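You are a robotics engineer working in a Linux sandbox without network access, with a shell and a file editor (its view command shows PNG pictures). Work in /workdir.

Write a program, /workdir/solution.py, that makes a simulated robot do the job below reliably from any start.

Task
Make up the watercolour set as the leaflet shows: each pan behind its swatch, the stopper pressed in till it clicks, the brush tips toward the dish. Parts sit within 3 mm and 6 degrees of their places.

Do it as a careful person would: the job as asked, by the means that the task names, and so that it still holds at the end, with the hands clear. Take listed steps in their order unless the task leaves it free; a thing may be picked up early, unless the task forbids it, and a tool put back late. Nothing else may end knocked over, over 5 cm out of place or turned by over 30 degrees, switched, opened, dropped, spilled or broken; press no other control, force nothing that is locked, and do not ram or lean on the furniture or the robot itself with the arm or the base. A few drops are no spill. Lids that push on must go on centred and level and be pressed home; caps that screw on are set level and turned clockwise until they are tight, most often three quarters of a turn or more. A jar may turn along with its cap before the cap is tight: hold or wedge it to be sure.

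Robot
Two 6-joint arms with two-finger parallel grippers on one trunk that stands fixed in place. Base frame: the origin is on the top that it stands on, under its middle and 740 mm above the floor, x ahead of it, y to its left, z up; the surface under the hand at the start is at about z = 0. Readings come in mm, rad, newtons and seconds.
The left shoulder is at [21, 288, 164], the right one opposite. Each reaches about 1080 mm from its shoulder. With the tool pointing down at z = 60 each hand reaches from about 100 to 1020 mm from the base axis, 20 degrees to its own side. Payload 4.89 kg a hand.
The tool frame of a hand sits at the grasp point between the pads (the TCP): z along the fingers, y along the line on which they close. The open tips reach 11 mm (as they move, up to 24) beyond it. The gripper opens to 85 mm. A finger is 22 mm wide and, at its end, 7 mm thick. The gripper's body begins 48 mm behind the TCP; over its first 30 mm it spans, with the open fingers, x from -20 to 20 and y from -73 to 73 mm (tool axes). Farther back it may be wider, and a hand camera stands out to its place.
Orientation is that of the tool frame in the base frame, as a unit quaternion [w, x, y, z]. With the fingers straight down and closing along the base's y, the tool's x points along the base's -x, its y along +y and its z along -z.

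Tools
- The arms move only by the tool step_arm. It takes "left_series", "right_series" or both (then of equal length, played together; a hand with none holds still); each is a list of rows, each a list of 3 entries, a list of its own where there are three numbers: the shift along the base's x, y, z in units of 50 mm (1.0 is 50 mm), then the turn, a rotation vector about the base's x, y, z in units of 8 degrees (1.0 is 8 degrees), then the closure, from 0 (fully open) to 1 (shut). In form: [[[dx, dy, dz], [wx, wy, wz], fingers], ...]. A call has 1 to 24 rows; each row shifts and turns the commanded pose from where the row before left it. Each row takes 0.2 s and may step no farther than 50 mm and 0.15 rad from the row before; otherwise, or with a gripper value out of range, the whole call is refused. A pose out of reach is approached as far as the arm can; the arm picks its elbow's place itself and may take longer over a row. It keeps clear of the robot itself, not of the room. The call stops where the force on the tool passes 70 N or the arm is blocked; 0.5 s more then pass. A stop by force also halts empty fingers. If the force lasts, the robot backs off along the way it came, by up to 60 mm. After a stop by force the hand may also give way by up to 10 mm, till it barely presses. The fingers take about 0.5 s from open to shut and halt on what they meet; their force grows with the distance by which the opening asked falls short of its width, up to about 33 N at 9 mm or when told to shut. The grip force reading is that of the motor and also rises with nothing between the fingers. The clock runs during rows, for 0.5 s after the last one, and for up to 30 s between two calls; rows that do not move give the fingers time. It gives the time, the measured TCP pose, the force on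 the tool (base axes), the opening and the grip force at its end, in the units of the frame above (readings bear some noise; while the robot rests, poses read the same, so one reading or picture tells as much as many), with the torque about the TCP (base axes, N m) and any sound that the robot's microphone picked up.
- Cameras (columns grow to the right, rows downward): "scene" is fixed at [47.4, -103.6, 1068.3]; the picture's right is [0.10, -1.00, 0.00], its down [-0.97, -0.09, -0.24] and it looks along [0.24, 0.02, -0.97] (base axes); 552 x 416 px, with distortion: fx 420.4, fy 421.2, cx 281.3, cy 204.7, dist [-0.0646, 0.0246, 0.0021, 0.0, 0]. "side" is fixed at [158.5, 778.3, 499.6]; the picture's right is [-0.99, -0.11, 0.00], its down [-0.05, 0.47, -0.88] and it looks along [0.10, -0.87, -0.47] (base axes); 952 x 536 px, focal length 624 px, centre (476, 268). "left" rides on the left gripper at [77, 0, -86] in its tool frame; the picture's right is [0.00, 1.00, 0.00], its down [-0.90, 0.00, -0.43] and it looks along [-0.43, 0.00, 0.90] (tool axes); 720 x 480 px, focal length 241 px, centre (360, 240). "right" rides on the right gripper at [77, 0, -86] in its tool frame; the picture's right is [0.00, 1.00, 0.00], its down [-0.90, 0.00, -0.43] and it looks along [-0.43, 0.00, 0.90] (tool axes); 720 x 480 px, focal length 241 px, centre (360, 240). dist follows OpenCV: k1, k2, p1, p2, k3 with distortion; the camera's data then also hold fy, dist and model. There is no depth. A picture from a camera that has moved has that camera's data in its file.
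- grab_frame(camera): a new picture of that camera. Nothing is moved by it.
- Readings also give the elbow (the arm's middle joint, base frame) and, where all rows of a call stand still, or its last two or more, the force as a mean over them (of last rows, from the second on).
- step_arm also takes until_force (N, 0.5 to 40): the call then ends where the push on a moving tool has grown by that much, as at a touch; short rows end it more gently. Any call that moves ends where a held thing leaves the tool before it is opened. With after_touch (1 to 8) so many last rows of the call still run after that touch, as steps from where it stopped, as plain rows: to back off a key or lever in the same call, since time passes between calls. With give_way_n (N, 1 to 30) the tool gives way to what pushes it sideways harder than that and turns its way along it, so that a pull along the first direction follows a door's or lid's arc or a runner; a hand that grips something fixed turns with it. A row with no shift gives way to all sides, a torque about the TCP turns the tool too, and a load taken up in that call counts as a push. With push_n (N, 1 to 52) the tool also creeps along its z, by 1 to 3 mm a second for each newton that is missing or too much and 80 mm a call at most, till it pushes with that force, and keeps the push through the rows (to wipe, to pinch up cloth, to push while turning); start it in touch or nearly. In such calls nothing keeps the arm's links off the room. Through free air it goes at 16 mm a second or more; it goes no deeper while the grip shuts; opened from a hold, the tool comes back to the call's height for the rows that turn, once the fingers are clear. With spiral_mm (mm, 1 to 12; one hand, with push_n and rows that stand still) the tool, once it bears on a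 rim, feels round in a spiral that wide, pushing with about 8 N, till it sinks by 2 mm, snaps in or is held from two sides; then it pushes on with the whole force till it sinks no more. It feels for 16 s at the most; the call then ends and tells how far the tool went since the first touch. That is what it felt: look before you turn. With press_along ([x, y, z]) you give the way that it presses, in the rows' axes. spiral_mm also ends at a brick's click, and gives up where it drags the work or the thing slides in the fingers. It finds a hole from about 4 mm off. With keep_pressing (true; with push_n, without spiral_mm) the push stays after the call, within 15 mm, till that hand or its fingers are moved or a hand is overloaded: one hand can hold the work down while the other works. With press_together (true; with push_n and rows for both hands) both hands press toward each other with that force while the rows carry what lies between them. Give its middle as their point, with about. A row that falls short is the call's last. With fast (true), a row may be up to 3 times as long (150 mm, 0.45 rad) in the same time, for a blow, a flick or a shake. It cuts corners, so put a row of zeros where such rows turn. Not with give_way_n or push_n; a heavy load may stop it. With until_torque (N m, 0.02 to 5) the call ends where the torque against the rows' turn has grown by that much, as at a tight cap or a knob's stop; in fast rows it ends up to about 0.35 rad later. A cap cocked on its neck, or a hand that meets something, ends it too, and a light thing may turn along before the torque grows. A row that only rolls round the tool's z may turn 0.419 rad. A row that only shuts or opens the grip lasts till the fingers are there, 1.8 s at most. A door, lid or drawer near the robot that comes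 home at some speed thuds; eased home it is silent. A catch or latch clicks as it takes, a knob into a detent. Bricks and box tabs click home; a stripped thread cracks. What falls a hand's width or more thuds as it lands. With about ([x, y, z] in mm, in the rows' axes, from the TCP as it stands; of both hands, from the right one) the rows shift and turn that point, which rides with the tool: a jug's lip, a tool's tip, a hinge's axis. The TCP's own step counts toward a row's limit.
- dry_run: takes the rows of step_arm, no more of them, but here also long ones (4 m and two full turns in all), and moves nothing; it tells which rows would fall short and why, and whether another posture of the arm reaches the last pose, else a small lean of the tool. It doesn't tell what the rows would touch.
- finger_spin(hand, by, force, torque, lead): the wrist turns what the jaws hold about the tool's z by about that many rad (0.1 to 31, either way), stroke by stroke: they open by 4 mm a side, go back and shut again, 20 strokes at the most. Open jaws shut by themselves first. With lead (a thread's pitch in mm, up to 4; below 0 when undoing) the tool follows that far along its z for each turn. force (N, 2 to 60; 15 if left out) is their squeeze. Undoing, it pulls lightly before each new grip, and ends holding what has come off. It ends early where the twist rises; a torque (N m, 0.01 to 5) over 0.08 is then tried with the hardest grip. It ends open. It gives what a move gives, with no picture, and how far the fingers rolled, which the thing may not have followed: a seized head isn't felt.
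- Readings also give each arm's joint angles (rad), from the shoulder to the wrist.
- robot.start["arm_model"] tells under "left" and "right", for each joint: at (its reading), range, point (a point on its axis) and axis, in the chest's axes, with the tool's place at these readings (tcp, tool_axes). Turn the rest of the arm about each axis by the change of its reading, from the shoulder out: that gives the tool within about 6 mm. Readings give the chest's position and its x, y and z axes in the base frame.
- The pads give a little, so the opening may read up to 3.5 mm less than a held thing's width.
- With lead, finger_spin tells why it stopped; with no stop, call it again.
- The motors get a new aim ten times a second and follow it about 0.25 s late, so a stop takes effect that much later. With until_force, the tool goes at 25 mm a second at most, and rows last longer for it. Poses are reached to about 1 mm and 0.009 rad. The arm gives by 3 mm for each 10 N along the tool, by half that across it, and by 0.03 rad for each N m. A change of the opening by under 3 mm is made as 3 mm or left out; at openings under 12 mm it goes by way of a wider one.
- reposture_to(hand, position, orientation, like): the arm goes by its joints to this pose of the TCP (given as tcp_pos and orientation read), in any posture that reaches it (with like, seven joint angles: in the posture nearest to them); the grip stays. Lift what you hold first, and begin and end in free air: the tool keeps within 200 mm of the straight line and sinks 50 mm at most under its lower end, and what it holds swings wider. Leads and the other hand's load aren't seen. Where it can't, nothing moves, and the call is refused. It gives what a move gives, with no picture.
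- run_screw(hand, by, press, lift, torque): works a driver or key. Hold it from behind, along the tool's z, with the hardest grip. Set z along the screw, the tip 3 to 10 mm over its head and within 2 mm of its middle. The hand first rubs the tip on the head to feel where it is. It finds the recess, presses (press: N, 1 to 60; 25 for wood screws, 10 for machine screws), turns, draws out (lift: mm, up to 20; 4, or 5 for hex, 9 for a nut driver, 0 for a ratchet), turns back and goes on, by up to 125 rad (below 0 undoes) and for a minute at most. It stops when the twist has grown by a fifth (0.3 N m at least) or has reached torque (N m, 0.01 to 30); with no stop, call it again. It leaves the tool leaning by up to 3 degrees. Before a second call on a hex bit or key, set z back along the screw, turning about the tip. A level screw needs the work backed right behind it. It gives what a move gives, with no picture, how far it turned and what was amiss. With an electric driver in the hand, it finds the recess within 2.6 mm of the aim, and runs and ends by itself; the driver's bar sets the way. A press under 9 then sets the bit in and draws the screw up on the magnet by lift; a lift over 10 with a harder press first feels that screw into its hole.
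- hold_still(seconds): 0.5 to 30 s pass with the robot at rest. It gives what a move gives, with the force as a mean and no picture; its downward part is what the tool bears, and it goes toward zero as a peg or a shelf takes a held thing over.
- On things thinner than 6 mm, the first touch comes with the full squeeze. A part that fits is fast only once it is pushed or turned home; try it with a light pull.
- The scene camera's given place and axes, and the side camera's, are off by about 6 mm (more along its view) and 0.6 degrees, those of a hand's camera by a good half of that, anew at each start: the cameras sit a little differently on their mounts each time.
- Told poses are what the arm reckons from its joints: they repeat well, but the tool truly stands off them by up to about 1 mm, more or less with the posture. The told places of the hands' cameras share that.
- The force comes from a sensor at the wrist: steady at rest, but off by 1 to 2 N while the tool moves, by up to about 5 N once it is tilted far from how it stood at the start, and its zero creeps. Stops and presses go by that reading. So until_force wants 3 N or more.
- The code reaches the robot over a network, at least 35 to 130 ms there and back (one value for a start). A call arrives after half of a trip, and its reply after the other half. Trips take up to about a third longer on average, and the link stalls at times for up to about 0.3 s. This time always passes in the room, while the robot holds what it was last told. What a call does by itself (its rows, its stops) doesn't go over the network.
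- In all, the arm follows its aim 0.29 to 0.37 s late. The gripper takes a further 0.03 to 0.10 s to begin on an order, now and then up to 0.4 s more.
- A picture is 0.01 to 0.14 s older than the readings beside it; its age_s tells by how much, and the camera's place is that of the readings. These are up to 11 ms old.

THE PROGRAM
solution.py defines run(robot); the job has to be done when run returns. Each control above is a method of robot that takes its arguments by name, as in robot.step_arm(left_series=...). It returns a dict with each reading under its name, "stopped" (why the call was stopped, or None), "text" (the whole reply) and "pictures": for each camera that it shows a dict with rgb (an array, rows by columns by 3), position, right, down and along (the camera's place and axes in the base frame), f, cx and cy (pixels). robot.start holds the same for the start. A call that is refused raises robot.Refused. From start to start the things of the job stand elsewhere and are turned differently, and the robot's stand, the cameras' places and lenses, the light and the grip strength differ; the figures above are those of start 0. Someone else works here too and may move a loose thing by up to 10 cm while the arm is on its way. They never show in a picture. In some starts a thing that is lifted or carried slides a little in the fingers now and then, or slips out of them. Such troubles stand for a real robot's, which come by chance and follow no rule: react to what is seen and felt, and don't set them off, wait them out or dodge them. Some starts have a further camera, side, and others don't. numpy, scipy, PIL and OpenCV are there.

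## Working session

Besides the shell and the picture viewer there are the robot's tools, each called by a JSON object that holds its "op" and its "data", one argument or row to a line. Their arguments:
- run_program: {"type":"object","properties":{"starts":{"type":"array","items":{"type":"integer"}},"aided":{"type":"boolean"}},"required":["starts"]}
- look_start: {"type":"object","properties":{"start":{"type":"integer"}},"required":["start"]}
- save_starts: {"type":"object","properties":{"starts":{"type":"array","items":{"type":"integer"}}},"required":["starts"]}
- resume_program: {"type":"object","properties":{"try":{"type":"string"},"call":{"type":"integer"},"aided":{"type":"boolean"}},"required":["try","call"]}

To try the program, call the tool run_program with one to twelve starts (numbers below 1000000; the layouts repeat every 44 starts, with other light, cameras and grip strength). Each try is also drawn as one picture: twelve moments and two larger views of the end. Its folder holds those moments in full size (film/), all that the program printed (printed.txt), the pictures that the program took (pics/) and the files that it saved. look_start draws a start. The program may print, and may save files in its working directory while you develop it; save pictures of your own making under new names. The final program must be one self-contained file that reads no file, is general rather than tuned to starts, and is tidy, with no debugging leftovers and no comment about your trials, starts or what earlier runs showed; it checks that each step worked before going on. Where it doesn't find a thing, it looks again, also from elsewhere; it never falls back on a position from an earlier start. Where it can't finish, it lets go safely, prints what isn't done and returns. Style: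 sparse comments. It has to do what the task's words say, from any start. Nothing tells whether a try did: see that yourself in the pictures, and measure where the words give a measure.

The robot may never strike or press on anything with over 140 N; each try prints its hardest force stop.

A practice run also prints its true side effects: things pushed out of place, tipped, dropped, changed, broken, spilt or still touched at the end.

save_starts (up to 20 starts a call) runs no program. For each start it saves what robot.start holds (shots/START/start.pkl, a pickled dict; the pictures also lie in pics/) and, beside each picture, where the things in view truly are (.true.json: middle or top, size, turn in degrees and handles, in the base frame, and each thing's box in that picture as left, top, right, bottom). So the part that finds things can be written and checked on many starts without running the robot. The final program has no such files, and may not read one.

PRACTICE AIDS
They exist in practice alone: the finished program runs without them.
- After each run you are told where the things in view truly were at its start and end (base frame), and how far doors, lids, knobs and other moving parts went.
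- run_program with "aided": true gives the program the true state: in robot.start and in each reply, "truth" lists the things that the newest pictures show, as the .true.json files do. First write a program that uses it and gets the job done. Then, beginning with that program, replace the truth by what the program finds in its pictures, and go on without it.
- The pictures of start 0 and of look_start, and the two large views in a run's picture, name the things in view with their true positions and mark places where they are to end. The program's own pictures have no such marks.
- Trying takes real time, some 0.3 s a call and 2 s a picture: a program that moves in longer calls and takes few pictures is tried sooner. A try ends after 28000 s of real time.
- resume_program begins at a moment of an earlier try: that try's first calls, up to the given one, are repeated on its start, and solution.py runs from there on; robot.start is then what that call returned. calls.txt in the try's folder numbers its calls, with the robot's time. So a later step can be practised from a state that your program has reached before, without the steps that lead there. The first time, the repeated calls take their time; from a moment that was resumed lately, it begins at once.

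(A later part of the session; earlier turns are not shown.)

```bash
cd /workdir && cat src/f_room.py src/g_arm.py
```

```text
CRUISE = 46.0
# Room to keep where it can be had: toward the two walls, the leaflet, the mast, the other arm, the shoulder, things.
COMFORT = np.array([14, 14, 6, 22, 28, 33, 0])


def block(pose, size, round_=False):
    """An upright obstacle as x, y, yaw, half sizes, corner radius and top."""
    halves = (0, 0, size[0] / 2) if round_ else (size[0] / 2, size[1] / 2, 0)
    return (*pose.p[:2], pose.yaw, *halves, pose.p[2] + size[2])


def block_gaps(spheres, blocks):
    x, y, yaw, hx, hy, radius, top = np.asarray(blocks, float).T
    dx, dy, c, s = spheres[:, :1] - x, spheres[:, 1:2] - y, np.cos(yaw), np.sin(yaw)
    side = np.hypot(np.maximum(np.abs(c * dx + s * dy) - hx, 0), np.maximum(np.abs(c * dy - s * dx) - hy, 0))
    return np.hypot(np.maximum(side - radius, 0), np.maximum(spheres[:, 2:3] - top, 0)) - spheres[:, 3:]


@dataclass(eq=False)
class Part:
    name: str
    kind: Kind
    place: Pose
    colour: np.ndarray = None
    pose: Pose = None
    placed: bool = False
    doubted: bool = True

    @property
    def fallen(self):
        return self.kind is not self.kind.upright

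    def block(self):
        solid = self.solid()
        pose = flat(*solid.mean(0)[:2], solid[:, 2].min(), self.pose.yaw)
        return block(pose, np.ptp(pose.inv()(solid), axis=0), not self.kind.period)

    def solid(self):
        return self.pose(self.kind.hull())

    def sits_right(self, pose, tray):
        off = (tray @ self.place).inv() @ pose
        turn = abs(wrap(off.yaw, self.kind.period)) if self.kind.period else 0
        return not self.fallen and norm(off.p[:2]) < 1.9 and abs(off.p[2]) < 2.5 and max(turn, off.tilt) < 0.07

    def come_to_rest(self, pose):
        """Notes how the part lies on the table once it has been let go in a pose."""
        upright = self.kind.upright
        lies = [(kind, way @ kind.frame.inv()) for kind in (upright, *upright.fallen)
                for way in upright.ways_round(pose @ self.kind.frame)]
        self.kind, pose = min(lies, key=lambda lie: round(lie[1].tilt, 2))
        self.pose = flat(*pose(self.kind.size[2] / 2 * UP)[:2], 0, pose.yaw)


class Room:
    """What is known of the table and the things on it."""

    def __init__(self):
        self.far, self.right = FAR_WALL, RIGHT_WALL
        self.tray = self.leaflet = None
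        self.stand, self.tray_doubted = [], False
        colours = 'yellow orange red pink purple blue teal green beige brown grey black'.split()
        self.parts = [Part(f'{c} pan', PAN, flat(*xy, FLOOR)) for c, xy in zip(colours, WELLS)]
        self.parts += [Part('pot', POT, flat(*POT_RECESS, FLOOR)), Part('dish', DISH, flat(*DISH_RECESS, FLOOR)),
                       Part('stopper', STOPPER, flat(*POT_RECESS, FLOOR + POT.size[2] - PLUG))]
        self.parts += [Part(f'{n} rest', REST, flat(*xy, FLOOR)) for n, xy in zip(('left', 'right'), SLOTS)]
        self.parts += [Part(f'{n} brush', BRUSH, flat(*xy, NOTCH_FLOOR)) for n, xy in zip(('back', 'front'), NOTCHES)]

    def set_tray(self, tray):
        self.tray = flat(*tray.p[:2], 0, tray.yaw)
        for part in self.parts:
            if part.placed:
                part.pose = self.tray @ part.place

    def supports(self, part):
        return [p for p in self.parts if type(p.kind.upright) is part.kind.upright.needs]

    def colour_miss(self, part, colour):
        """Above 1 where a paint is too unlike a pan's, or much more like another pan's."""
        if part.colour is None:
            return 0.0
        gaps = colour_gap(colour, np.array([p.colour for p in self.parts if p.colour is not None]))
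        return 3 * (2 * colour_gap(colour, part.colour) - gaps.min())

    def has_colour(self, part, view, pose):
        return part.fallen or self.colour_miss(part, mean_colour([view], pose(PAN.paint))) < 1

    def blocks(self, but=()):
        blocks = [block(flat(0, 0), (4000, 4000, 0))] + self.stand
        if self.tray is not None:
            blocks.append(block(self.tray, TRAY_SIZE))
        return np.array(blocks + [p.block() for p in self.parts if p.pose is not None and p not in but])

    def on_tray(self, point, margin=0):
        return (np.abs(self.tray.inv()(point)[:2]) < np.array(TRAY_SIZE[:2]) / 2 + margin).all()

    def could_lie(self, kind, pose, others):
        """Whether a pose is neither sunk into the table, the tray or other parts, nor up in the air."""
        spheres = carry(pose, kind.spheres())
        low = (spheres[:, 2] - spheres[:, 3]).min()
        if any((block_gaps(spheres, [part.block()]) < -2.9).mean() > 0.2 for part in others):
            return False
        if self.on_tray(pose.p, -10):
            return low > FLOOR - 4
        return low > -3 and (low < 3 or kind is BRUSH or block_gaps(spheres, self.blocks()).min() < 3)

    def free_spots(self, part, count):
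        """Places on the bare table where a part can wait with room all round it, the best first."""
        spots = corners(range(140, 500, 20), range(-400, 401, 20), (0,))
        spheres = np.c_[spots, np.full(len(spots), max(part.kind.size) / 2)]
        clear = np.minimum(block_gaps(spheres, self.blocks([part])[1:]).min(1), self.leaflet_gaps(spheres) - 50)
        bases = cdist(spots[:, :2], [(21, 288), (21, -288), (0, 0)]) - (290, 290, 170)
        score = np.minimum(clear, 45) + 0.3 * np.minimum(bases.min(1), 0) - 0.02 * norm(spots - self.tray.p)
        chosen = []
        for i in np.argsort(-score):
            if clear[i] > 18 and len(chosen) < count and all(norm(spots[i] - p.p) > 70 for p in chosen):
                chosen.append(Pose(spots[i], self.tray.R))
        return chosen

    def add_stand(self, brush):
        self.stand += [block(brush.at_height(0) @ flat(x, 0), size)
                       for x, size in ((-20, (98, 46, 8)), (-53, (13, 46, 26)), (9, (13, 46, 26)))]

    def leaflet_gaps(self, spheres):
        """Before the leaflet is found, all the table's far part counts as leaflet."""
        leaflet, width = (flat(385, 0), 2000) if self.leaflet is None else (self.leaflet, LEAFLET_WIDTH)
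        x, y, z = leaflet.inv()(spheres[:, :3]).T
        face = np.maximum((z - 6) * math.cos(LEAFLET_SLOPE) - x * math.sin(LEAFLET_SLOPE), -x)
        outside = np.maximum([face, np.abs(y) - width / 2, z - LEAFLET_HEIGHT], 0)
        return np.hypot(np.maximum(outside[0], outside[2]), outside[1]) - spheres[:, 3]


class Space:
    """The free room of one arm, with the other arm standing still."""

    def __init__(self, room, arm, others, opening, but=(), load=None):
        self.room, self.arm, self.others, self.blocks = room, arm, others, room.blocks(but)
        self.hand = hand_spheres(opening) if load is None else np.r_[hand_spheres(opening), load]

    def spare(self, q, pose, things=8.0):
        """The room to spare, beyond a margin, toward each sort of obstacle."""
        links, hand = self.arm.chain.links(q), carry(pose, self.hand)
        moving, tip = np.r_[links[5:], hand], np.r_[links[Chain.WRIST], hand]
        x, y, _, r = moving.T
        return np.array([(y - r).min() - self.room.right - 8, self.room.far - (x + r).max() - 8,
                         self.room.leaflet_gaps(tip).min() - things - 2, gap(moving, MAST) - 4, gap(moving, self.others) - 12,
                         gap(tip, links[Chain.SHOULDER]) - 12, block_gaps(tip, self.blocks).min() - things])

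    def fits(self, pose, things=8.0):
        q = self.arm.chain.inverse(pose)
        return -99.0 if q is None else self.spare(q, pose, things).min()

    def leg(self, a, b, least):
        """Poses from a to b, each a pair of joint angles and pose, by even joint motion at an even height."""
        (qa, pa), (qb, pb) = a, b
        n = max(1, math.ceil(max(norm(pb.p - pa.p) / 22, np.abs(qb - qa).max() / 0.07)))
        straight = norm(pb.p - pa.p) < 130 and norm(rotvec(pb.R @ pa.R.T)) < 0.02
        poses = [None] * n
        for i in sorted(range(n), key=lambda i: (i + 1) % 5):
            t = (i + 1) / n
            q, p = qa + t * (qb - qa), pa.p + t * (pb.p - pa.p)
            poses[i] = Pose(p, pb.R) if straight or t == 1 else self.arm.chain.forward(q)[0].at_height(p[2])
            if (self.spare(q, poses[i]) < least).any():
                return None
        return poses[(n - 1) % 2::2]

    def shaft(self, end, floor, least):
        """The stops straight above and below an end of a route, from the cruising height up, as far as it is free."""
        pose, stops = end[1], []
        first = max(pose.p[2], floor)
        for heights in ([*np.arange(pose.p[2] + 20, first, 20), *(first + np.r_[0, 12, 30, 55, 85:400:45])],
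                        np.arange(pose.p[2] - 45, floor, -45)):
            for z in heights:
                q = end[0] if z == pose.p[2] else self.arm.chain.inverse(pose.at_height(z))
                if q is None or (self.spare(q, pose.at_height(z)) < least).any():
                    break
                if z >= floor:
                    stops.append((abs(z - pose.p[2]), (q, pose.at_height(z))))
        return stops

    def crossings(self, shafts, floor):
        """The stops of ways between two shafts: first the direct ones, shortest first, then some with a detour."""
        chain, rng = self.arm.chain, np.random.default_rng(0)
        pairs = sorted(itertools.product(*shafts), key=lambda pair: np.sort([stop[0] for stop in pair]) @ (1, 2))
        pairs = [(a, b) for (_, a), (_, b) in pairs]
        yield from pairs
        for k in range(120 if pairs else 0):
            a, b = pairs[rng.integers(len(pairs))]
            q = (a[0] + b[0]) / 2
            middle = chain.forward(q)[0].shifted((100 + k) * rng.uniform(-1, 1, 3))
            detour = chain.inverse(middle.at_height(max(floor, middle.p[2])))
            if detour is not None:
                detour[5] = q[5]
                yield a, (detour, chain.forward(detour)[0]), b

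    def routes(self, start, goal, q=None, each=3):
        """Lists of legs that lead from start to goal: up as far as needed, across, and down."""
        chain = self.arm.chain
        ends = [(chain.inverse(start) if q is None else q, start), (chain.inverse(goal), goal)]
        if ends[0][0] is None or self.fits(goal, 0) < -1:
            return
        floor = CRUISE + max((self.hand[:, 3] - self.hand[:, :3] @ pose.R[2]).max() for _, pose in ends)
        for wanted in (COMFORT, 0):
            least, found = np.minimum(np.minimum(self.spare(*ends[0]), self.spare(*ends[1])) - 2, wanted), 0
            for stops in self.crossings([self.shaft(end, floor, least) for end in ends], floor):
                legs = [self.leg(a, b, np.r_[least[:-1], 0]) for a, b in zip(stops, stops[1:])]
                if None not in legs:
                    rise = [[stops[0][1]]] if norm(stops[0][1].p - start.p) > 0.1 else []
                    yield rise + legs + ([[goal]] if norm(stops[-1][1].p - goal.p) > 0.1 else [])
                    found += 1
                    if found == each:
                        break
FULL_OPENING, PAD_GIVE = 85.2, 2.5


class Trouble(Exception):
    """A step did not come out as planned."""


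class Lost(Trouble):
    """A thing was sought everywhere and not found."""


class Arm:
    """One arm: its readings, the pose that it was last told, and its camera."""

    def __init__(self, robot, hand):
        start = robot.start
        self.robot, self.hand, self.side = robot, hand, 1 if hand == 'left' else -1
        self.chain = Chain(start['arm_model'][hand], start['chest position'], start['chest axes'])
        self.mount, self.gain, self.parked, self.clicked = np.zeros(6), None, None, False
        self.read(start)
        self.aim, self.asked = self.pose, min(self.opening, FULL_OPENING)
        self.parks = [self.chain.point[0] * (1, 1, 0) + (r * math.cos(a), -self.side * r * math.sin(a), z)
                      for a, r, z in ((0.32, 390, 430), (1.66, 385, 620), (-0.8, 400, 430))]
        self.parks = [Pose(p, pointing_down(-self.side * a)) for p, a in zip(self.parks, (0, 1.3, -1.1))]

    def read(self, reply):
        w, x, y, z = reply[self.hand + '_orientation']
        self.pose = Pose(reply[self.hand + '_tcp_pos'], Rotation.from_quat([x, y, z, w]).as_matrix())
        self.q = np.array(reply[self.hand + '_joint angles'])[self.chain.keep]
        self.opening, self.clock = reply[self.hand + '_opening'], reply['t']
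        self.clicked |= any(word in str(reply.get('heard')) for word in ('snap', 'click'))

    def body(self, pose=None):
        q = self.q if pose is None else self.chain.inverse(pose)
        return np.r_[self.chain.links(q), carry(pose or self.pose, hand_spheres(FULL_OPENING))]

    def row(self, shift, turn):
        return [(shift / 50).tolist(), (np.degrees(turn) / 8).tolist(), float(np.clip(1 - self.asked / FULL_OPENING, 0, 1))]

    def rows(self, poses, step, hold):
        rows = []
        for a, b in zip((self.aim, *poses), poses):
            shift, turn = b.p - a.p, rotvec(b.R @ a.R.T)
            n = max(1, math.ceil(max(norm(shift) / step, norm(turn) / 0.148)))
            rows += [self.row(shift / n, turn / n)] * n
        return rows + [self.row(np.zeros(3), np.zeros(3))] * hold

    def can_follow(self, legs):
        """Asks the robot whether the arm would get through these legs without falling short."""
        every = next(k for k in itertools.count(1) if sum(math.ceil(len(leg) / k) for leg in legs) <= 24)
        poses = [self.aim] + [pose for leg in legs for pose in leg[(len(leg) - 1) % every::every]]
        rows = [self.row(b.p - a.p, rotvec(b.R @ a.R.T)) for a, b in zip(poses, poses[1:])]
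        try:
            reply = self.robot.dry_run(**{self.hand + '_series': rows})
        except self.robot.Refused:
            return False
        dbg(*(['dry', reply['text'][:110]] if 'short' in reply['text'] else []))
        return not any('fall short' in key for key in reply)

    def move(self, *poses, opening=None, step=49, hold=0, **options):
        """Runs through the poses and returns why it stopped, if it did."""
        self.asked = self.asked if opening is None else opening
        self.parked = None
        rows = self.rows(poses, step, hold)
        for i in range(0, len(rows), 24):
            try:
                reply = self.robot.step_arm(**{self.hand + '_series': rows[i:i + 24]}, **options)
            except self.robot.Refused as refusal:
                raise Trouble(f'a move was refused: {refusal}') from refusal
            self.read(reply)
            why = reply['stopped'] or next((key for key in reply if 'out of reach' in key), None)
            if why:
                self.aim = self.pose
                return why
        if poses:
            self.aim = poses[-1].shifted(0.3 * (self.pose.p - poses[-1].p))
        return None

    def reach(self, *poses, **options):
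        """A move that has to arrive."""
        stopped = self.move(*poses, **options)
        if stopped:
            raise Trouble(stopped)

    def settle(self, pose, within, tries=3):
        """Goes to a pose close by and takes out what the joints leave over."""
        self.reach(pose, step=15)
        for _ in range(tries - 1):
            miss = pose.p - self.pose.p
            if norm(miss * (1, 1, 0.4)) < within:
                break
            self.reach(Pose(self.aim.p + 0.6 * miss, pose.R))

    def picture(self, links, leaflet):
        picture = self.robot.grab_frame(camera=self.hand)['pictures'][self.hand]
        view = View(picture, self.hand, self.mount, self.opening + PAD_GIVE * (self.asked == 0), links, self.gain,
                    leaflet)
        self.gain = view.gain
        return view


def camera_pose(at, yaw, lean):
    """The tool pose that puts the hand's camera at a point."""
    R = pointing_down(yaw, lean)
    return Pose(at - R @ CAMERA_AT, R)


def heading(tool):
    return math.atan2(-tool.R[0, 1], tool.R[1, 1])


def backed_off(tool, distance):
    return tool.shifted(-distance * tool.R[:, 2])
```

```bash
cd /workdir && cat src/h_eyes.py
```

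```text
# Camera places for the left hand, as x, y, z, yaw and lean in degrees; the right hand's are mirrored.
SURVEY = [(290, 300, 310, 0, -25), (290, 290, 300, 0, 5), (290, 60, 300, 0, 5), (250, 20, 300, 0, -25),
          (300, -70, 230, 60, -8), (300, 70, 230, -80, -8)]
TABLE = (-40, -620, 680, 560)


def window_round(point, reach):
    return point[0] - reach, point[1] - reach, point[0] + reach, point[1] + reach


def in_window(pose, window):
    return ((pose.p[:2] > window[:2]) & (pose.p[:2] < window[2:])).all()


def nearest_views(views, point, count=4):
    point = np.asarray(point, float)
    return sorted((v for v in views if v.sees(point[None])[0]), key=lambda v: norm(v.C - point))[:count]


class Body:
    """Both arms in the room: moving about and looking."""

    def __init__(self, robot):
        self.arms = [Arm(robot, hand) for hand in HANDS]
        self.active, self.room = self.arms[0], Room()

    def other(self, arm):
        return self.arms[arm is self.arms[0]]

    def travel(self, arm, goal, opening=None, but=(), load=None, step=49):
        widest = arm.opening if opening is None else max(opening, arm.opening)
        space = Space(self.room, arm, self.other(arm).body(), widest, but, load)
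        legs = next(filter(arm.can_follow, space.routes(arm.pose, goal, arm.q)), None)
        if legs is None:
            raise Trouble(f'there is no free way for the {arm.hand} hand')
        for i, leg in enumerate(legs):
            arm.reach(*leg, step=step, opening=opening if i or len(legs) == 1 else None, hold=i == len(legs) - 1)

    def park(self, arm, park=0):
        """Takes an arm to one of its waiting places; the other arm makes way where it has to."""
        other = self.other(arm)
        for way in (None, *range(len(other.parks))):
            with suppress(Trouble):
                if arm.parked != park:
                    if way is not None and other.parked != way:
                        self.travel(other, other.parks[way])
                        other.parked = way
                    self.travel(arm, arm.parks[park])
                    arm.parked = park
                return
        raise Trouble(f'the {arm.hand} arm cannot get out of the way')

    def use(self, arm, park=0):
        self.park(self.other(arm), park)
        self.active = arm

    def usable_parks(self, arm):
        """The places where the other arm can wait, its present one first, each with the room it takes."""
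        other = self.other(arm)
        space = Space(self.room, other, arm.body()[:5], FULL_OPENING)
        order = sorted(range(len(other.parks)), key=lambda k: k != other.parked)
        return [(k, other.body(other.parks[k])) for k in order if space.fits(other.parks[k]) > 0]

    def look(self, arm):
        links = np.r_[arm.chain.links(arm.q)[:Chain.WRIST.start], self.other(arm).body(), MAST]
        return arm.picture(links, self.room.leaflet)

    def look_round(self):
        views = []
        for arm in (self.active, self.other(self.active)):
            self.use(arm)
            for x, y, z, yaw, lean in SURVEY:
                pose = camera_pose((x, y * arm.side, z), math.radians(yaw * arm.side), math.radians(lean))
                try:
                    self.travel(arm, pose, FULL_OPENING)
                    views.append(self.look(arm))
                except Trouble as trouble:
                    print(f'One view left out: {trouble}')
        return views

    def look_at(self, point, distance, earlier=()):
        """A picture of a point from where it is in plain sight, and not from the side of the earlier views."""
        options = []
        for arm in self.arms:
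            park, others = self.usable_parks(arm)[0]
            space = Space(self.room, arm, others, FULL_OPENING)
            for yaw, lean in itertools.product(np.arange(12) * PI / 6, np.radians([-22, -5, 12])):
                sight = rz(yaw) @ [math.sin(CAMERA_TILT + lean), 0, -math.cos(CAMERA_TILT + lean)]
                pose = camera_pose(point - distance * sight, yaw, lean)
                q = arm.chain.inverse(pose)
                if q is None or (space.spare(q, pose) < COMFORT / 2).any():
                    continue
                line = np.c_[point - np.linspace(25, distance, 12)[:, None] * sight, np.full(12, 15)]
                if min(gap(line, np.r_[others, MAST, arm.chain.links(q)[:Chain.WRIST.start]]),
                       self.room.leaflet_gaps(line).min() + 10) < 0:
                    continue
                alike = max((unit(point - v.C) @ sight for v in earlier), default=0)
                cost = np.abs(q - arm.q).max() + 2 * (arm is not self.active) + 12 * max(alike - 0.8, 0) + lean
                options.append((cost, arm, park, pose))
        for _, arm, park, pose in sorted(options, key=lambda o: o[0])[:6]:
            try:
                self.use(arm, park)
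                self.travel(arm, pose, FULL_OPENING)
                return [self.look(arm)]
            except Trouble:
                continue
        return []

    def locate_tray(self):
        """Looks round for the tray. Gives the views, and the cameras' true mounts as these show them."""
        views = []
        for _ in range(2):
            views += self.look_round()
            tray = find_tray(views)
            if tray is not None:
                tray, mounts = calibrate(views, tray, {arm.hand: arm.mount for arm in self.arms})
                self.room.set_tray(tray)
                self.room.tray_doubted = False
                return views, mounts
        raise Lost('the tray was not found')

    def survey(self):
        """Finds the tray, the cameras' true mounts, the leaflet, the walls and the parts."""
        room = self.room
        views, mounts = self.locate_tray()
        for arm in self.arms:
            arm.mount = mounts[arm.hand]
        room.leaflet = find_leaflet(views)
        for view in views:
            view.leaflet = room.leaflet
            view.set_mount(view.mount)
        room.far, room.right = find_bounds(views)
        for part, colour in zip(room.parts, swatch_colours(views, room.tray)):
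            part.colour = colour
        self.take_stock(views, TABLE, 0.5, laid_out=True)
        for part in room.parts:
            if part.kind is BRUSH and part.pose is not None and part.pose.p[2] > 0:
                room.add_stand(part.pose)

    def see_tray(self, view, near, solids=()):
        """The tray as this very picture shows it, round a point and apart from what stands in front."""
        room = self.room
        view = view.without([p.solid() for p in room.parts if p.placed] + list(solids))
        edges = tray_edges()
        edges = edges[norm(room.tray(edges[:, :3]) - near) < 170]
        for reaches in ((4, 2, 2), (10, 6, 3, 2), (20, 12, 6, 3, 2)):
            fit = fit_pose([view], lambda v, p: edges, room.tray, (3, 3, 1, 0.004, 0.004, 0.02), reaches,
                           pivot=room.tray.inv()(near))
            if fit.support > 0.7:
                break
        dbg('  tray', fit.support, fit.count, fit.pose.p - room.tray.p, np.degrees(fit.pose.yaw - room.tray.yaw))
        if fit.support < 0.62:
            room.tray_doubted = True
            raise Trouble('the tray is not where it was')
        room.set_tray(fit.pose)
        return fit.pose

    def guesses(self, kind, views, window, laid_out):
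        """Rough poses for loose things of one kind. As first laid out, they stand on the table or the brush stand."""
        room = self.room
        levels = [0.0, STAND_FLOOR] if kind is BRUSH else [0.0]
        poses = [room.tray @ p.place for p in room.parts if p.kind.upright is kind and not p.placed and not laid_out]
        wider = window + np.array([-1, -1, 1, 1]) * (max(kind.size) / 2 + 12)
        for z in levels if laid_out else (0.0, 9.0, TRAY_TOP, 28.0):
            for pose in kind.spot(views, wider, z, 30 if kind is PAN else 8):
                on_leaflet = room.leaflet is not None and room.leaflet_gaps(np.r_[pose.p[:2], 0, 0][None])[0] < 3
                if not on_leaflet and not (room.on_tray(pose.p) and (laid_out or z == 0)):
                    poses.append(pose)
        return [pose for pose in poses if in_window(pose, window)]

    def sightings(self, kind, views, window, laid_out, known):
        """Things of one kind other than the known ones, each as its quality, pose and colour."""
        room, found, distinct = self.room, [], []
        levels = np.array([0.0, TRAY_TOP] + [p.place.p[2] for p in room.parts if p.kind.upright is kind])
        for pose in self.guesses(kind, views, window, laid_out):
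            near = nearest_views(views, pose(kind.seen_at * UP))
            colour, fits = mean_colour(near, pose(kind.paint)), []
            if not laid_out and len(near) > 1:
                fit = kind.fit(near, pose, colour, kind.leeway, (5, 4, 3, 2), pose.R)
                level = levels[np.abs(levels - fit.pose.p[2]).argmin()]
                if fit.pose.tilt < 0.07 and abs(fit.pose.p[2] - level) < 2.5:
                    pose = flat(*fit.pose.p[:2], level, fit.pose.yaw)
                else:
                    fits.append((fit, 0.08))
            if pose.p[2] in levels:
                fits.append((kind.fit(near, pose, colour), 0))
            least = 0.66 if room.on_tray(pose.p) else 0.5
            found += [(fit.support - doubt, fit.pose, colour) for fit, doubt in fits
                      if fit.support - doubt > least and fit.count > 20 and room.could_lie(kind, fit.pose, known)]
        for sighting in sorted(found, key=lambda s: -s[0]):
            if all(norm(sighting[1].p[:2] - s[1].p[:2]) > 14 for s in distinct):
                distinct.append(sighting)
        return distinct

    def take_stock(self, views, window, least=0.75, laid_out=False):
        """Brings the places of the loose parts in a window up to date, from sightings of some least quality."""
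        for kind in KINDS:
            alike = [p for p in self.room.parts if p.kind.upright is kind]
            wanted = [p for p in alike if not p.placed and (p.doubted or in_window(p.pose, window))]
            if not wanted:
                continue
            found = self.sightings(kind, views, window, laid_out, [p for p in alike if p not in wanted])
            found = [sighting for sighting in found if sighting[0] > least]
            cost = np.full((len(wanted), len(found) + len(wanted)), 1.0)
            for (i, part), (j, (quality, pose, colour)) in itertools.product(enumerate(wanted), enumerate(found)):
                cost[i, j] = 0.5 * (1 - quality) + self.room.colour_miss(part, colour)
                if part.pose is not None:
                    cost[i, j] += 0.05 * min(norm(pose.p - part.pose.p) / 50, 1) - 0.1
            for i, j in zip(*linear_sum_assignment(cost)):
                part = wanted[i]
                if j < len(found):
                    part.kind, part.pose, part.doubted = kind, found[j][1], False
                    if laid_out and kind is PAN:
                        part.colour = 0.4 * part.colour + 0.6 * found[j][2]
                    dbg('stock', part.name, part.pose.p, np.degrees(part.pose.yaw), np.degrees(part.pose.tilt), found[j][0], cost[i, j])
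                elif not part.doubted:
                    part.doubted = len(nearest_views(views, part.pose(kind.size[2] * UP))) > 1

    def find_fallen(self, part, views, window):
        """Takes a part to be the best sighting of its sort on its side or upside down, if there is one."""
        upright = part.kind.upright
        known = [p for p in self.room.parts if p is not part and p.pose is not None and not p.doubted]
        found = [(quality, kind, pose) for kind in upright.fallen
                 for quality, pose, _ in self.sightings(kind, views, window, False, known) if quality > 0.7]
        if found:
            _, kind, pose = max(found, key=lambda sighting: sighting[0])
            ways = (pose, pose @ flat(0, 0, 0, PI))
            part.pose = max(ways, key=lambda way: upright.shows_top(views, way @ kind.frame, part.colour))
            part.kind, part.doubted = kind, False
            dbg('fallen', part.name, kind.size, part.pose.p, np.degrees(part.pose.yaw), np.degrees(part.pose.tilt), _, np.array([upright.shows_top(views, way @ kind.frame, part.colour) for way in ways]))

    def is_seen(self, part, views, window):
        self.take_stock(views, window)
        if part.doubted:
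            self.find_fallen(part, views, window)
        return not part.doubted

    def search(self, part):
        """Looks for a part round the place where it was last, then all over the table."""
        views = []
        if part.pose is not None:
            point = np.r_[part.pose.p[:2], 10]
            for distance in (220, 220, 290):
                views += self.look_at(point, distance, views)
                if len(views) > 1 and self.is_seen(part, views, window_round(point, 150)):
                    return
        views += self.look_round()
        if self.is_seen(part, views, TABLE):
            return
        for x, y in itertools.product((370, 220, 520, 70), (-420, -250, -85, 85, 250, 420)):
            point = np.array([x, y, 10.0])
            more = self.look_at(point, 240)
            views += more
            if more and self.is_seen(part, nearest_views(views, point, 3), window_round(point, 130)):
                return
        self.take_stock(views, TABLE, 0.55)
        if part.doubted:
            raise Lost(f'the {part.name} was not found')
```

```bash
cd /workdir && cat src/i_job.py
```

```text
LOOK_FROM, HOVER = 42.0, 16.0
TRIES, MOVES, TIME_ALLOWED = 12, 6, 2700


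@dataclass
class Grasp:
    part: Part
    arm: Arm
    park: int
    turn: float
    lean: float
    opening: float
    held: Pose
    goal: Pose = None
    bias: Pose = None

    @property
    def key(self):
        return self.arm.hand, round(math.degrees(self.turn)), round(math.degrees(self.lean))

    @property
    def width(self):
        return self.part.kind.width(self.turn)

    @property
    def holds(self):
        return abs(self.arm.opening + 0.7 - self.width) < 3.3

    def load(self):
        """Spheres round the held part, with room for it to slide down and for long ends to droop."""
        kind = self.part.kind
        spheres = kind.spheres()
        spheres[:, 2] -= 4 + 0.3 * np.maximum(np.abs(spheres[:, 0] - kind.grip[0]) - 40, 0)
        return carry(self.held, spheres)


class Odds:
    """Where a hole may truly be, about the place that the pictures give for it."""
    OFFSETS = corners(np.linspace(-2, 2, 17), np.linspace(-2, 2, 17), (0,))
    ENTERS = cdist(OFFSETS, OFFSETS, 'chebyshev') < 0.55

    def __init__(self):
        self.odds = (1 + (norm(self.OFFSETS) / 0.6) ** 2) ** -2

    def missed(self, at):
        self.odds[np.abs(self.OFFSETS - at)[:, :2].max(1) < 0.6] *= 0.25

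    def best(self):
        return self.OFFSETS[(self.ENTERS @ self.odds).argmax()]


def lifted(tool):
    return backed_off(tool, 24).shifted(3 * UP)


class Planner(Body):
    """Chooses the hand and the grip for a part."""

    def grips(self, part, batch, banned):
        """The ways to grip a part where it lies, best first."""
        kind, options = part.kind, []
        for arm in self.arms:
            parks, spaces = self.usable_parks(arm), {}
            for turn, (lean, offset) in itertools.product(kind.turns, batch):
                hold = kind.hold(turn, lean, offset)
                tool = part.pose @ hold
                stops = [(arm.chain.inverse(p), p) for p in (tool, backed_off(tool, LOOK_FROM))]
                if any(q is None for q, _ in stops) or not kind.landings(part.pose, turn, lean):
                    continue
                for (park, others), slack in itertools.product(parks, (13, 7)):
                    opening = kind.width(turn) + slack
                    if (park, opening) not in spaces:
                        spaces[park, opening] = Space(self.room, arm, others, opening, [part])
                    spare = np.min([spaces[park, opening].spare(q, p, 1) for q, p in stops], 0)
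                    grasp = Grasp(part, arm, park, turn, lean, opening, hold.inv())
                    if spare.min() > 0 and grasp.key not in banned:
                        cost = (0.4 * (arm is not self.active) + 0.5 * (park != parks[0][0]) + (park > 0)
                                + 0.15 * (13 - slack) - 0.2 * min(spare[-1], 5) + 0.06 * max(COMFORT - spare)
                                + 3 * abs(lean) + abs(offset[0]) / 40 + 0.3 * abs(stops[0][0][5]) + norm(tool.p - arm.chain.point[0]) / 500
                                + (kind.period and abs(math.sin(turn - kind.turns[0]))))
                        options.append((cost, grasp, others))
                        break
        return [option[1:] for option in sorted(options, key=lambda o: o[0])]

    def deliveries(self, grasp, others, goals, start):
        """The poses at the goals to which a grip can bring its part, each with the way there from start."""
        room, arm, part, hold = self.room, grasp.arm, grasp.part, grasp.held.inv()
        space = Space(room, arm, others, grasp.width + 6, [part] + room.supports(part))
        loaded = Space(room, arm, others, grasp.width, [part], grasp.load())
        roll = arm.chain.inverse(start)
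        for goal in goals if roll is not None else ():
            options = []
            for pose in part.kind.landings(goal, grasp.turn, grasp.lean):
                tool = pose @ hold
                q = arm.chain.inverse(tool)
                spare = np.full(1, -1) if q is None else space.spare(q, tool, 0.2)
                if spare.min() > 0:
                    off = max(norm(tool(CAMERA_AT)[:2] - room.tray((-25, 20, 0))[:2]), 60)
                    options.append((0.2 * abs(q[5] - roll[5]) + off / 60 + 0.06 * max(COMFORT - spare), pose))
            for _, pose in sorted(options, key=lambda o: o[0])[:2]:
                for legs in itertools.islice(loaded.routes(start, (pose @ hold).shifted(HOVER * UP)), 1):
                    yield pose, legs + [[pose @ hold]]

    def plan(self, part, goals, banned):
        """A grip that also lets the part be carried to one of the goals and be let go there."""
        for batch in part.kind.styles:
            tried = Counter()
            for grasp, others in self.grips(part, batch, banned):
                arm, tool = grasp.arm, part.pose @ grasp.held.inv()
                tried[arm, grasp.lean] += 1
                if tried[arm, grasp.lean] > 4:
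                    continue
                for grasp.goal, carry_legs in self.deliveries(grasp, others, goals, lifted(tool)):
                    try:
                        self.use(arm, grasp.park)
                    except Trouble:
                        break
                    space = Space(self.room, arm, others, grasp.opening)
                    for legs in itertools.islice(space.routes(arm.pose, backed_off(tool, LOOK_FROM), arm.q), 1):
                        if arm.can_follow(legs + [[tool], [lifted(tool)]] + carry_legs):
                            return grasp
        return None


class Job(Planner):
    """Picks each part up and sets it into its place."""
    holding = None

    def look_before_grip(self, part, view):
        """The part's exact pose, provided that it still lies where it was seen."""
        kind, was = part.kind, part.pose
        fit = kind.fit([view], was, part.colour, reaches=(6, 3, 2))
        rivals = [kind.fit([view], pose, part.colour)
                  for pose in kind.spot([view], window_round(was.p, max(kind.size) + 20), was.p[2], 2)]
        dbg('pre', part.name, fit.support, fit.count, fit.pose.p - was.p)
        if (fit.support < 0.55 or not self.room.has_colour(part, view, fit.pose) or norm(fit.pose.p - was.p) > 5
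                or any(r.support > fit.support and 4 < norm(r.pose.p - fit.pose.p) < 18 for r in rivals)):
            raise Trouble(f'the {part.name} is not where it was')
        return fit.pose if kind.period else Pose(fit.pose.p, was.R)

    def take(self, grasp):
        arm, part, hold = grasp.arm, grasp.part, grasp.held.inv()
        self.travel(arm, backed_off(part.pose @ hold, LOOK_FROM), grasp.opening)
        view = self.look(arm)
        part.pose = self.look_before_grip(part, view)
        tool = (part.pose @ hold).shifted(arm.pose.p - view.tool.p)
        arm.reach(backed_off(tool, 24), step=25)
        if arm.move(tool, step=5, until_force=6) and norm(arm.pose.p - tool.p) > 1.8:
            dbg('met', arm.pose.p - tool.p, arm.force)
            raise Trouble(f'the fingers met something at the {part.name}')
        arm.settle(tool, 0.8, 2)
        arm.move(opening=0, hold=3)
        dbg('grip', arm.opening, arm.force, 'at', arm.pose.p - tool.p)
        if not grasp.holds:
            raise Trouble(f'the fingers missed the {part.name}')
        view = self.look(arm)
        leeway = ON_TABLE if part.pose.tilt < 0.01 else part.kind.leeway / 4
        fit = part.kind.fit([view], part.pose, part.colour, leeway, axes=part.pose.R)
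        if fit.support < 0.4:
            raise Trouble(f'the {part.name} does not sit well in the fingers')
        part.pose = fit.pose
        grasp.held, grasp.bias = view.tool.inv() @ fit.pose, flat(0, 0)
        grasp.bias = self.in_hand(view, grasp).pose.inv() @ fit.pose
        dbg('held', fit.support, grasp.held.p, 'bias', grasp.bias.p, np.degrees(rotvec(grasp.bias.R)))

    @staticmethod
    def in_hand(view, grasp):
        """The held part in a picture. It can slide down between the pads, and swing about the line between them."""
        kind, colour = grasp.part.kind, grasp.part.colour
        start, axes = view.tool @ grasp.held @ grasp.bias.inv(), rz(heading(view.tool))
        best, pivot = None, start(kind.grip)
        for sway, swing, slide in [(kind.sway, 0, 0), *itertools.product((0.03,), (0, 0.15, -0.15), (0, 4, 8, 12))]:
            turn, leeway = rot(swing * axes[:, 1]), (0.03, 0.3, 4, 0.003, sway, 0.01 if kind.period else 1e-4)
            guess = Pose(pivot + turn @ (start.p - pivot) - slide * UP, turn @ start.R)
            fit = kind.fit([view], guess, colour, leeway, (5, 3, 2), axes)
            if best is None or fit.support > best.support + 0.06:
                best = fit
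            if best.support > 0.8:
                break
        best.pose = best.pose @ grasp.bias
        return best

    @staticmethod
    def check_held(grasp):
        if not grasp.holds:
            raise Trouble(f'the {grasp.part.name} slipped out of the fingers')

    def lift(self, grasp):
        tool, self.holding = grasp.arm.aim, grasp
        grasp.arm.reach(tool.shifted(3 * UP), lifted(tool), step=12)
        self.check_held(grasp)

    def carry_over(self, grasp):
        hover = (grasp.goal @ grasp.held.inv()).shifted(HOVER * UP)
        self.travel(grasp.arm, hover, None, [grasp.part], grasp.load(), 36)
        self.check_held(grasp)

    def put(self, grasp, place):
        """Sets the held part into its place, given in the tray's frame."""
        arm, part, kind, odds = grasp.arm, grasp.part, grasp.part.kind, Odds()
        for attempt in range(12):
            view = self.look(arm)
            fit = self.in_hand(view, grasp)
            if fit.support < 0.45:
                raise Trouble(f'the {part.name} has turned in the fingers')
            goal = self.see_tray(view, self.room.tray(place.p), [fit.pose(kind.hull())]) @ place
            goal = goal @ flat(0, 0, 0, 0 if kind.period else (goal.inv() @ fit.pose).yaw)
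            dbg('  hand', fit.support, 'slid', (grasp.held.inv() @ view.tool.inv() @ fit.pose).p, np.degrees(rotvec((grasp.held.inv() @ view.tool.inv() @ fit.pose).R)), 'rel', (goal.inv() @ fit.pose).p, np.degrees(rotvec((goal.inv() @ fit.pose).R)))
            if attempt:
                odds.missed(goal.inv()(fit.pose.p))
            seat = goal @ Pose(odds.best()) @ fit.pose.inv() @ arm.pose
            above = seat.shifted((kind.entry + 2) * UP)
            if attempt:
                arm.reach(arm.aim.at_height(above.p[2]))
            arm.settle(above, 0.35)
            arm.move(arm.aim.shifted(-(kind.entry + 4.5) * UP), step=2, until_force=7)
            dbg('  down', attempt, 'aim', odds.best()[:2], 'end', (arm.pose.p - seat.p) @ goal.R, arm.force @ goal.R, arm.moment @ goal.R)
            self.check_held(grasp)
            if arm.pose.p[2] - seat.p[2] < kind.entry - 3.2:
                part.pose = self.room.tray @ place
                return
        raise Trouble(f'the {part.name} does not go into its place')

    def let_go(self, grasp):
        arm, self.holding = grasp.arm, None
        arm.move(opening=grasp.width + 6, hold=3)
        arm.reach(backed_off(arm.aim, 14), backed_off(arm.aim, LOOK_FROM), step=14, hold=1)

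    def set_down(self, grasp):
        """Lowers the held part until it stands on what is below it."""
        arm = grasp.arm
        height = (arm.pose @ grasp.held)(grasp.part.kind.hull())[:, 2].min()
        arm.move(arm.aim.shifted(-(height + 3) * UP), step=4, until_force=7)
        self.check_held(grasp)
        grasp.part.come_to_rest(arm.pose @ grasp.held)
        self.let_go(grasp)

    def put_aside(self, grasp):
        arm = grasp.arm
        arm.move(arm.pose.shifted(12 * UP), step=6)
        spots = self.room.free_spots(grasp.part, 6)
        for grasp.goal, _ in self.deliveries(grasp, self.other(arm).body(), spots, arm.pose):
            with suppress(Trouble):
                self.carry_over(grasp)
                break
            self.check_held(grasp)
        self.set_down(grasp)

    def free_hand(self):
        """After a trouble: sets down what is still held, and draws the open hand back."""
        arm, grasp = self.active, self.holding
        if grasp is not None:
            with suppress(Trouble):
                self.check_held(grasp)
                self.put_aside(grasp)
            if self.holding is not None:
                grasp.part.pose, self.holding = flat(*arm.pose.p[:2]), None
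        with suppress(Trouble):
            if arm.asked == 0:
                arm.move(opening=min(FULL_OPENING, arm.opening + 8), hold=3)
            if arm.pose.p[2] < 70:
                arm.move(backed_off(arm.pose, 30), step=15)

    def press_home(self, part):
        """Presses on the stopper's top with shut fingers until it clicks."""
        arm, top = self.active, part.pose((part.kind.size[2] + tip_reach(0)) * UP)
        space = Space(self.room, arm, self.other(arm).body(), 0)
        tools = [Pose(top, pointing_down(heading(arm.pose) + turn)) for turn in (0, 1, -1, 2, -2, 3)]
        tool = next((t for t in tools if space.fits(t.shifted(3 * UP), 0) > 0), None)
        if tool is None:
            raise Trouble('the stopper cannot be pressed from here')
        self.travel(arm, tool.shifted(16 * UP), 0)
        arm.move(hold=2)
        for force in (24, 38):
            arm.settle(tool.shifted(6 * UP), 0.6, 2)
            arm.move(tool.shifted(-18 * UP), step=1.5, until_force=force)
            dbg('press', arm.pose.p - tool.p, arm.force, arm.clicked)
            if arm.clicked:
                break
        arm.reach(tool.shifted(8 * UP), tool.shifted(30 * UP), step=12)
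        arm.move(opening=50, hold=3)
        if not any(a.clicked for a in self.arms):
            raise Trouble('the stopper did not click')

    def seen_in_place(self, part, view, tray, least=0.5):
        guess = (tray @ part.place).shifted((part.kind is STOPPER and not part.placed) * 1.4 * UP)
        fit = part.kind.fit([view], guess, part.colour)
        dbg('seated', part.name, fit.support, fit.count, (guess.inv() @ fit.pose).p, np.degrees((guess.inv() @ fit.pose).yaw))
        return (fit.support > least and fit.count > 15 and part.sits_right(fit.pose, tray)
                and self.room.has_colour(part, view, fit.pose))

    def fetch(self, part, banned):
        """Brings a part to its place, or first to a spot on the table, to be righted or gripped anew."""
        grasp = None if part.fallen else self.plan(part, [self.room.tray @ part.place], banned)
        direct = grasp is not None
        grasp = grasp or self.plan(part, self.room.free_spots(part, 3), banned)
        if grasp is None:
            banned.clear()
            raise Trouble(f'there is no way to grip the {part.name}')
        dbg('plan', part.name, grasp.key, grasp.park, grasp.opening, grasp.arm.clock, direct)
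        place = self.room.tray.inv() @ grasp.goal
        banned.add(grasp.key)
        self.take(grasp)
        self.lift(grasp)
        banned.clear()
        self.carry_over(grasp)
        if not direct:
            self.set_down(grasp)
            return
        self.put(grasp, place)
        self.let_go(grasp)
        view = self.look(grasp.arm)
        if not self.seen_in_place(part, view, self.see_tray(view, part.pose.p, [part.solid()])):
            raise Trouble(f'the {part.name} does not sit in its place')
        part.pose = self.room.tray @ part.place

    @property
    def late(self):
        return max(arm.clock for arm in self.arms) > TIME_ALLOWED

    def attend(self, part):
        """Keeps at one part until it is in its place or the tries are spent."""
        room, banned, fetched = self.room, set(), 0
        for _ in range(TRIES):
            try:
                if room.tray_doubted:
                    self.locate_tray()
                if part.doubted:
                    was = part.pose
                    self.search(part)
                    if was is not None and norm(part.pose.p - was.p) > 8:
                        banned.clear()
                if not part.sits_right(part.pose, room.tray):
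                    if fetched == MOVES:
                        return
                    self.fetch(part, banned)
                    fetched += 1
                if part.sits_right(part.pose, room.tray):
                    if part.kind is STOPPER:
                        self.press_home(part)
                    part.placed = True
                    return
            except Trouble as trouble:
                print(f'{part.name}: {trouble}')
                self.free_hand()
                part.doubted = True
                if isinstance(trouble, Lost) or self.late:
                    return

    def inspect(self):
        """Looks the tray over. A part that another one rests on is vouched for by that one."""
        room, views, seen = self.room, [], set()
        for _ in range(3):
            for view in self.look_at(room.tray((0, 0, TRAY_TOP)), 210, views):
                views.append(view)
                tray = self.see_tray(view, room.tray.p)
                for part in reversed(room.parts):
                    if part.placed and part not in seen and self.seen_in_place(part, view, tray, 0.35):
                        seen |= {part, *room.supports(part)}
            if all(part in seen for part in room.parts if part.placed):
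                return
        for part in room.parts:
            if part.placed and part not in seen:
                print(f'The {part.name} is not seen in its place')
                part.placed, part.doubted = False, True

    def make_up(self):
        room = self.room
        self.survey()
        for _ in range(3):
            for part in room.parts:
                if not part.placed and all(p.placed for p in room.supports(part)) and not self.late:
                    self.attend(part)
            try:
                if room.tray_doubted:
                    self.locate_tray()
                self.inspect()
            except Trouble as trouble:
                print(f'Looking the set over: {trouble}')
                continue
            if all(part.placed for part in room.parts):
                return

    def withdraw(self):
        self.free_hand()
        for arm in (self.active, self.other(self.active)):
            with suppress(Trouble):
                self.park(arm)


def run(robot):
    job = Job(robot)
    try:
        job.make_up()
    except Trouble as trouble:
        print(f'Stopped: {trouble}')
    job.withdraw()
    missing = [part.name for part in job.room.parts if not part.placed]
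    print(f'Not done: {", ".join(missing)}.' if missing else 'The set is made up.')
```

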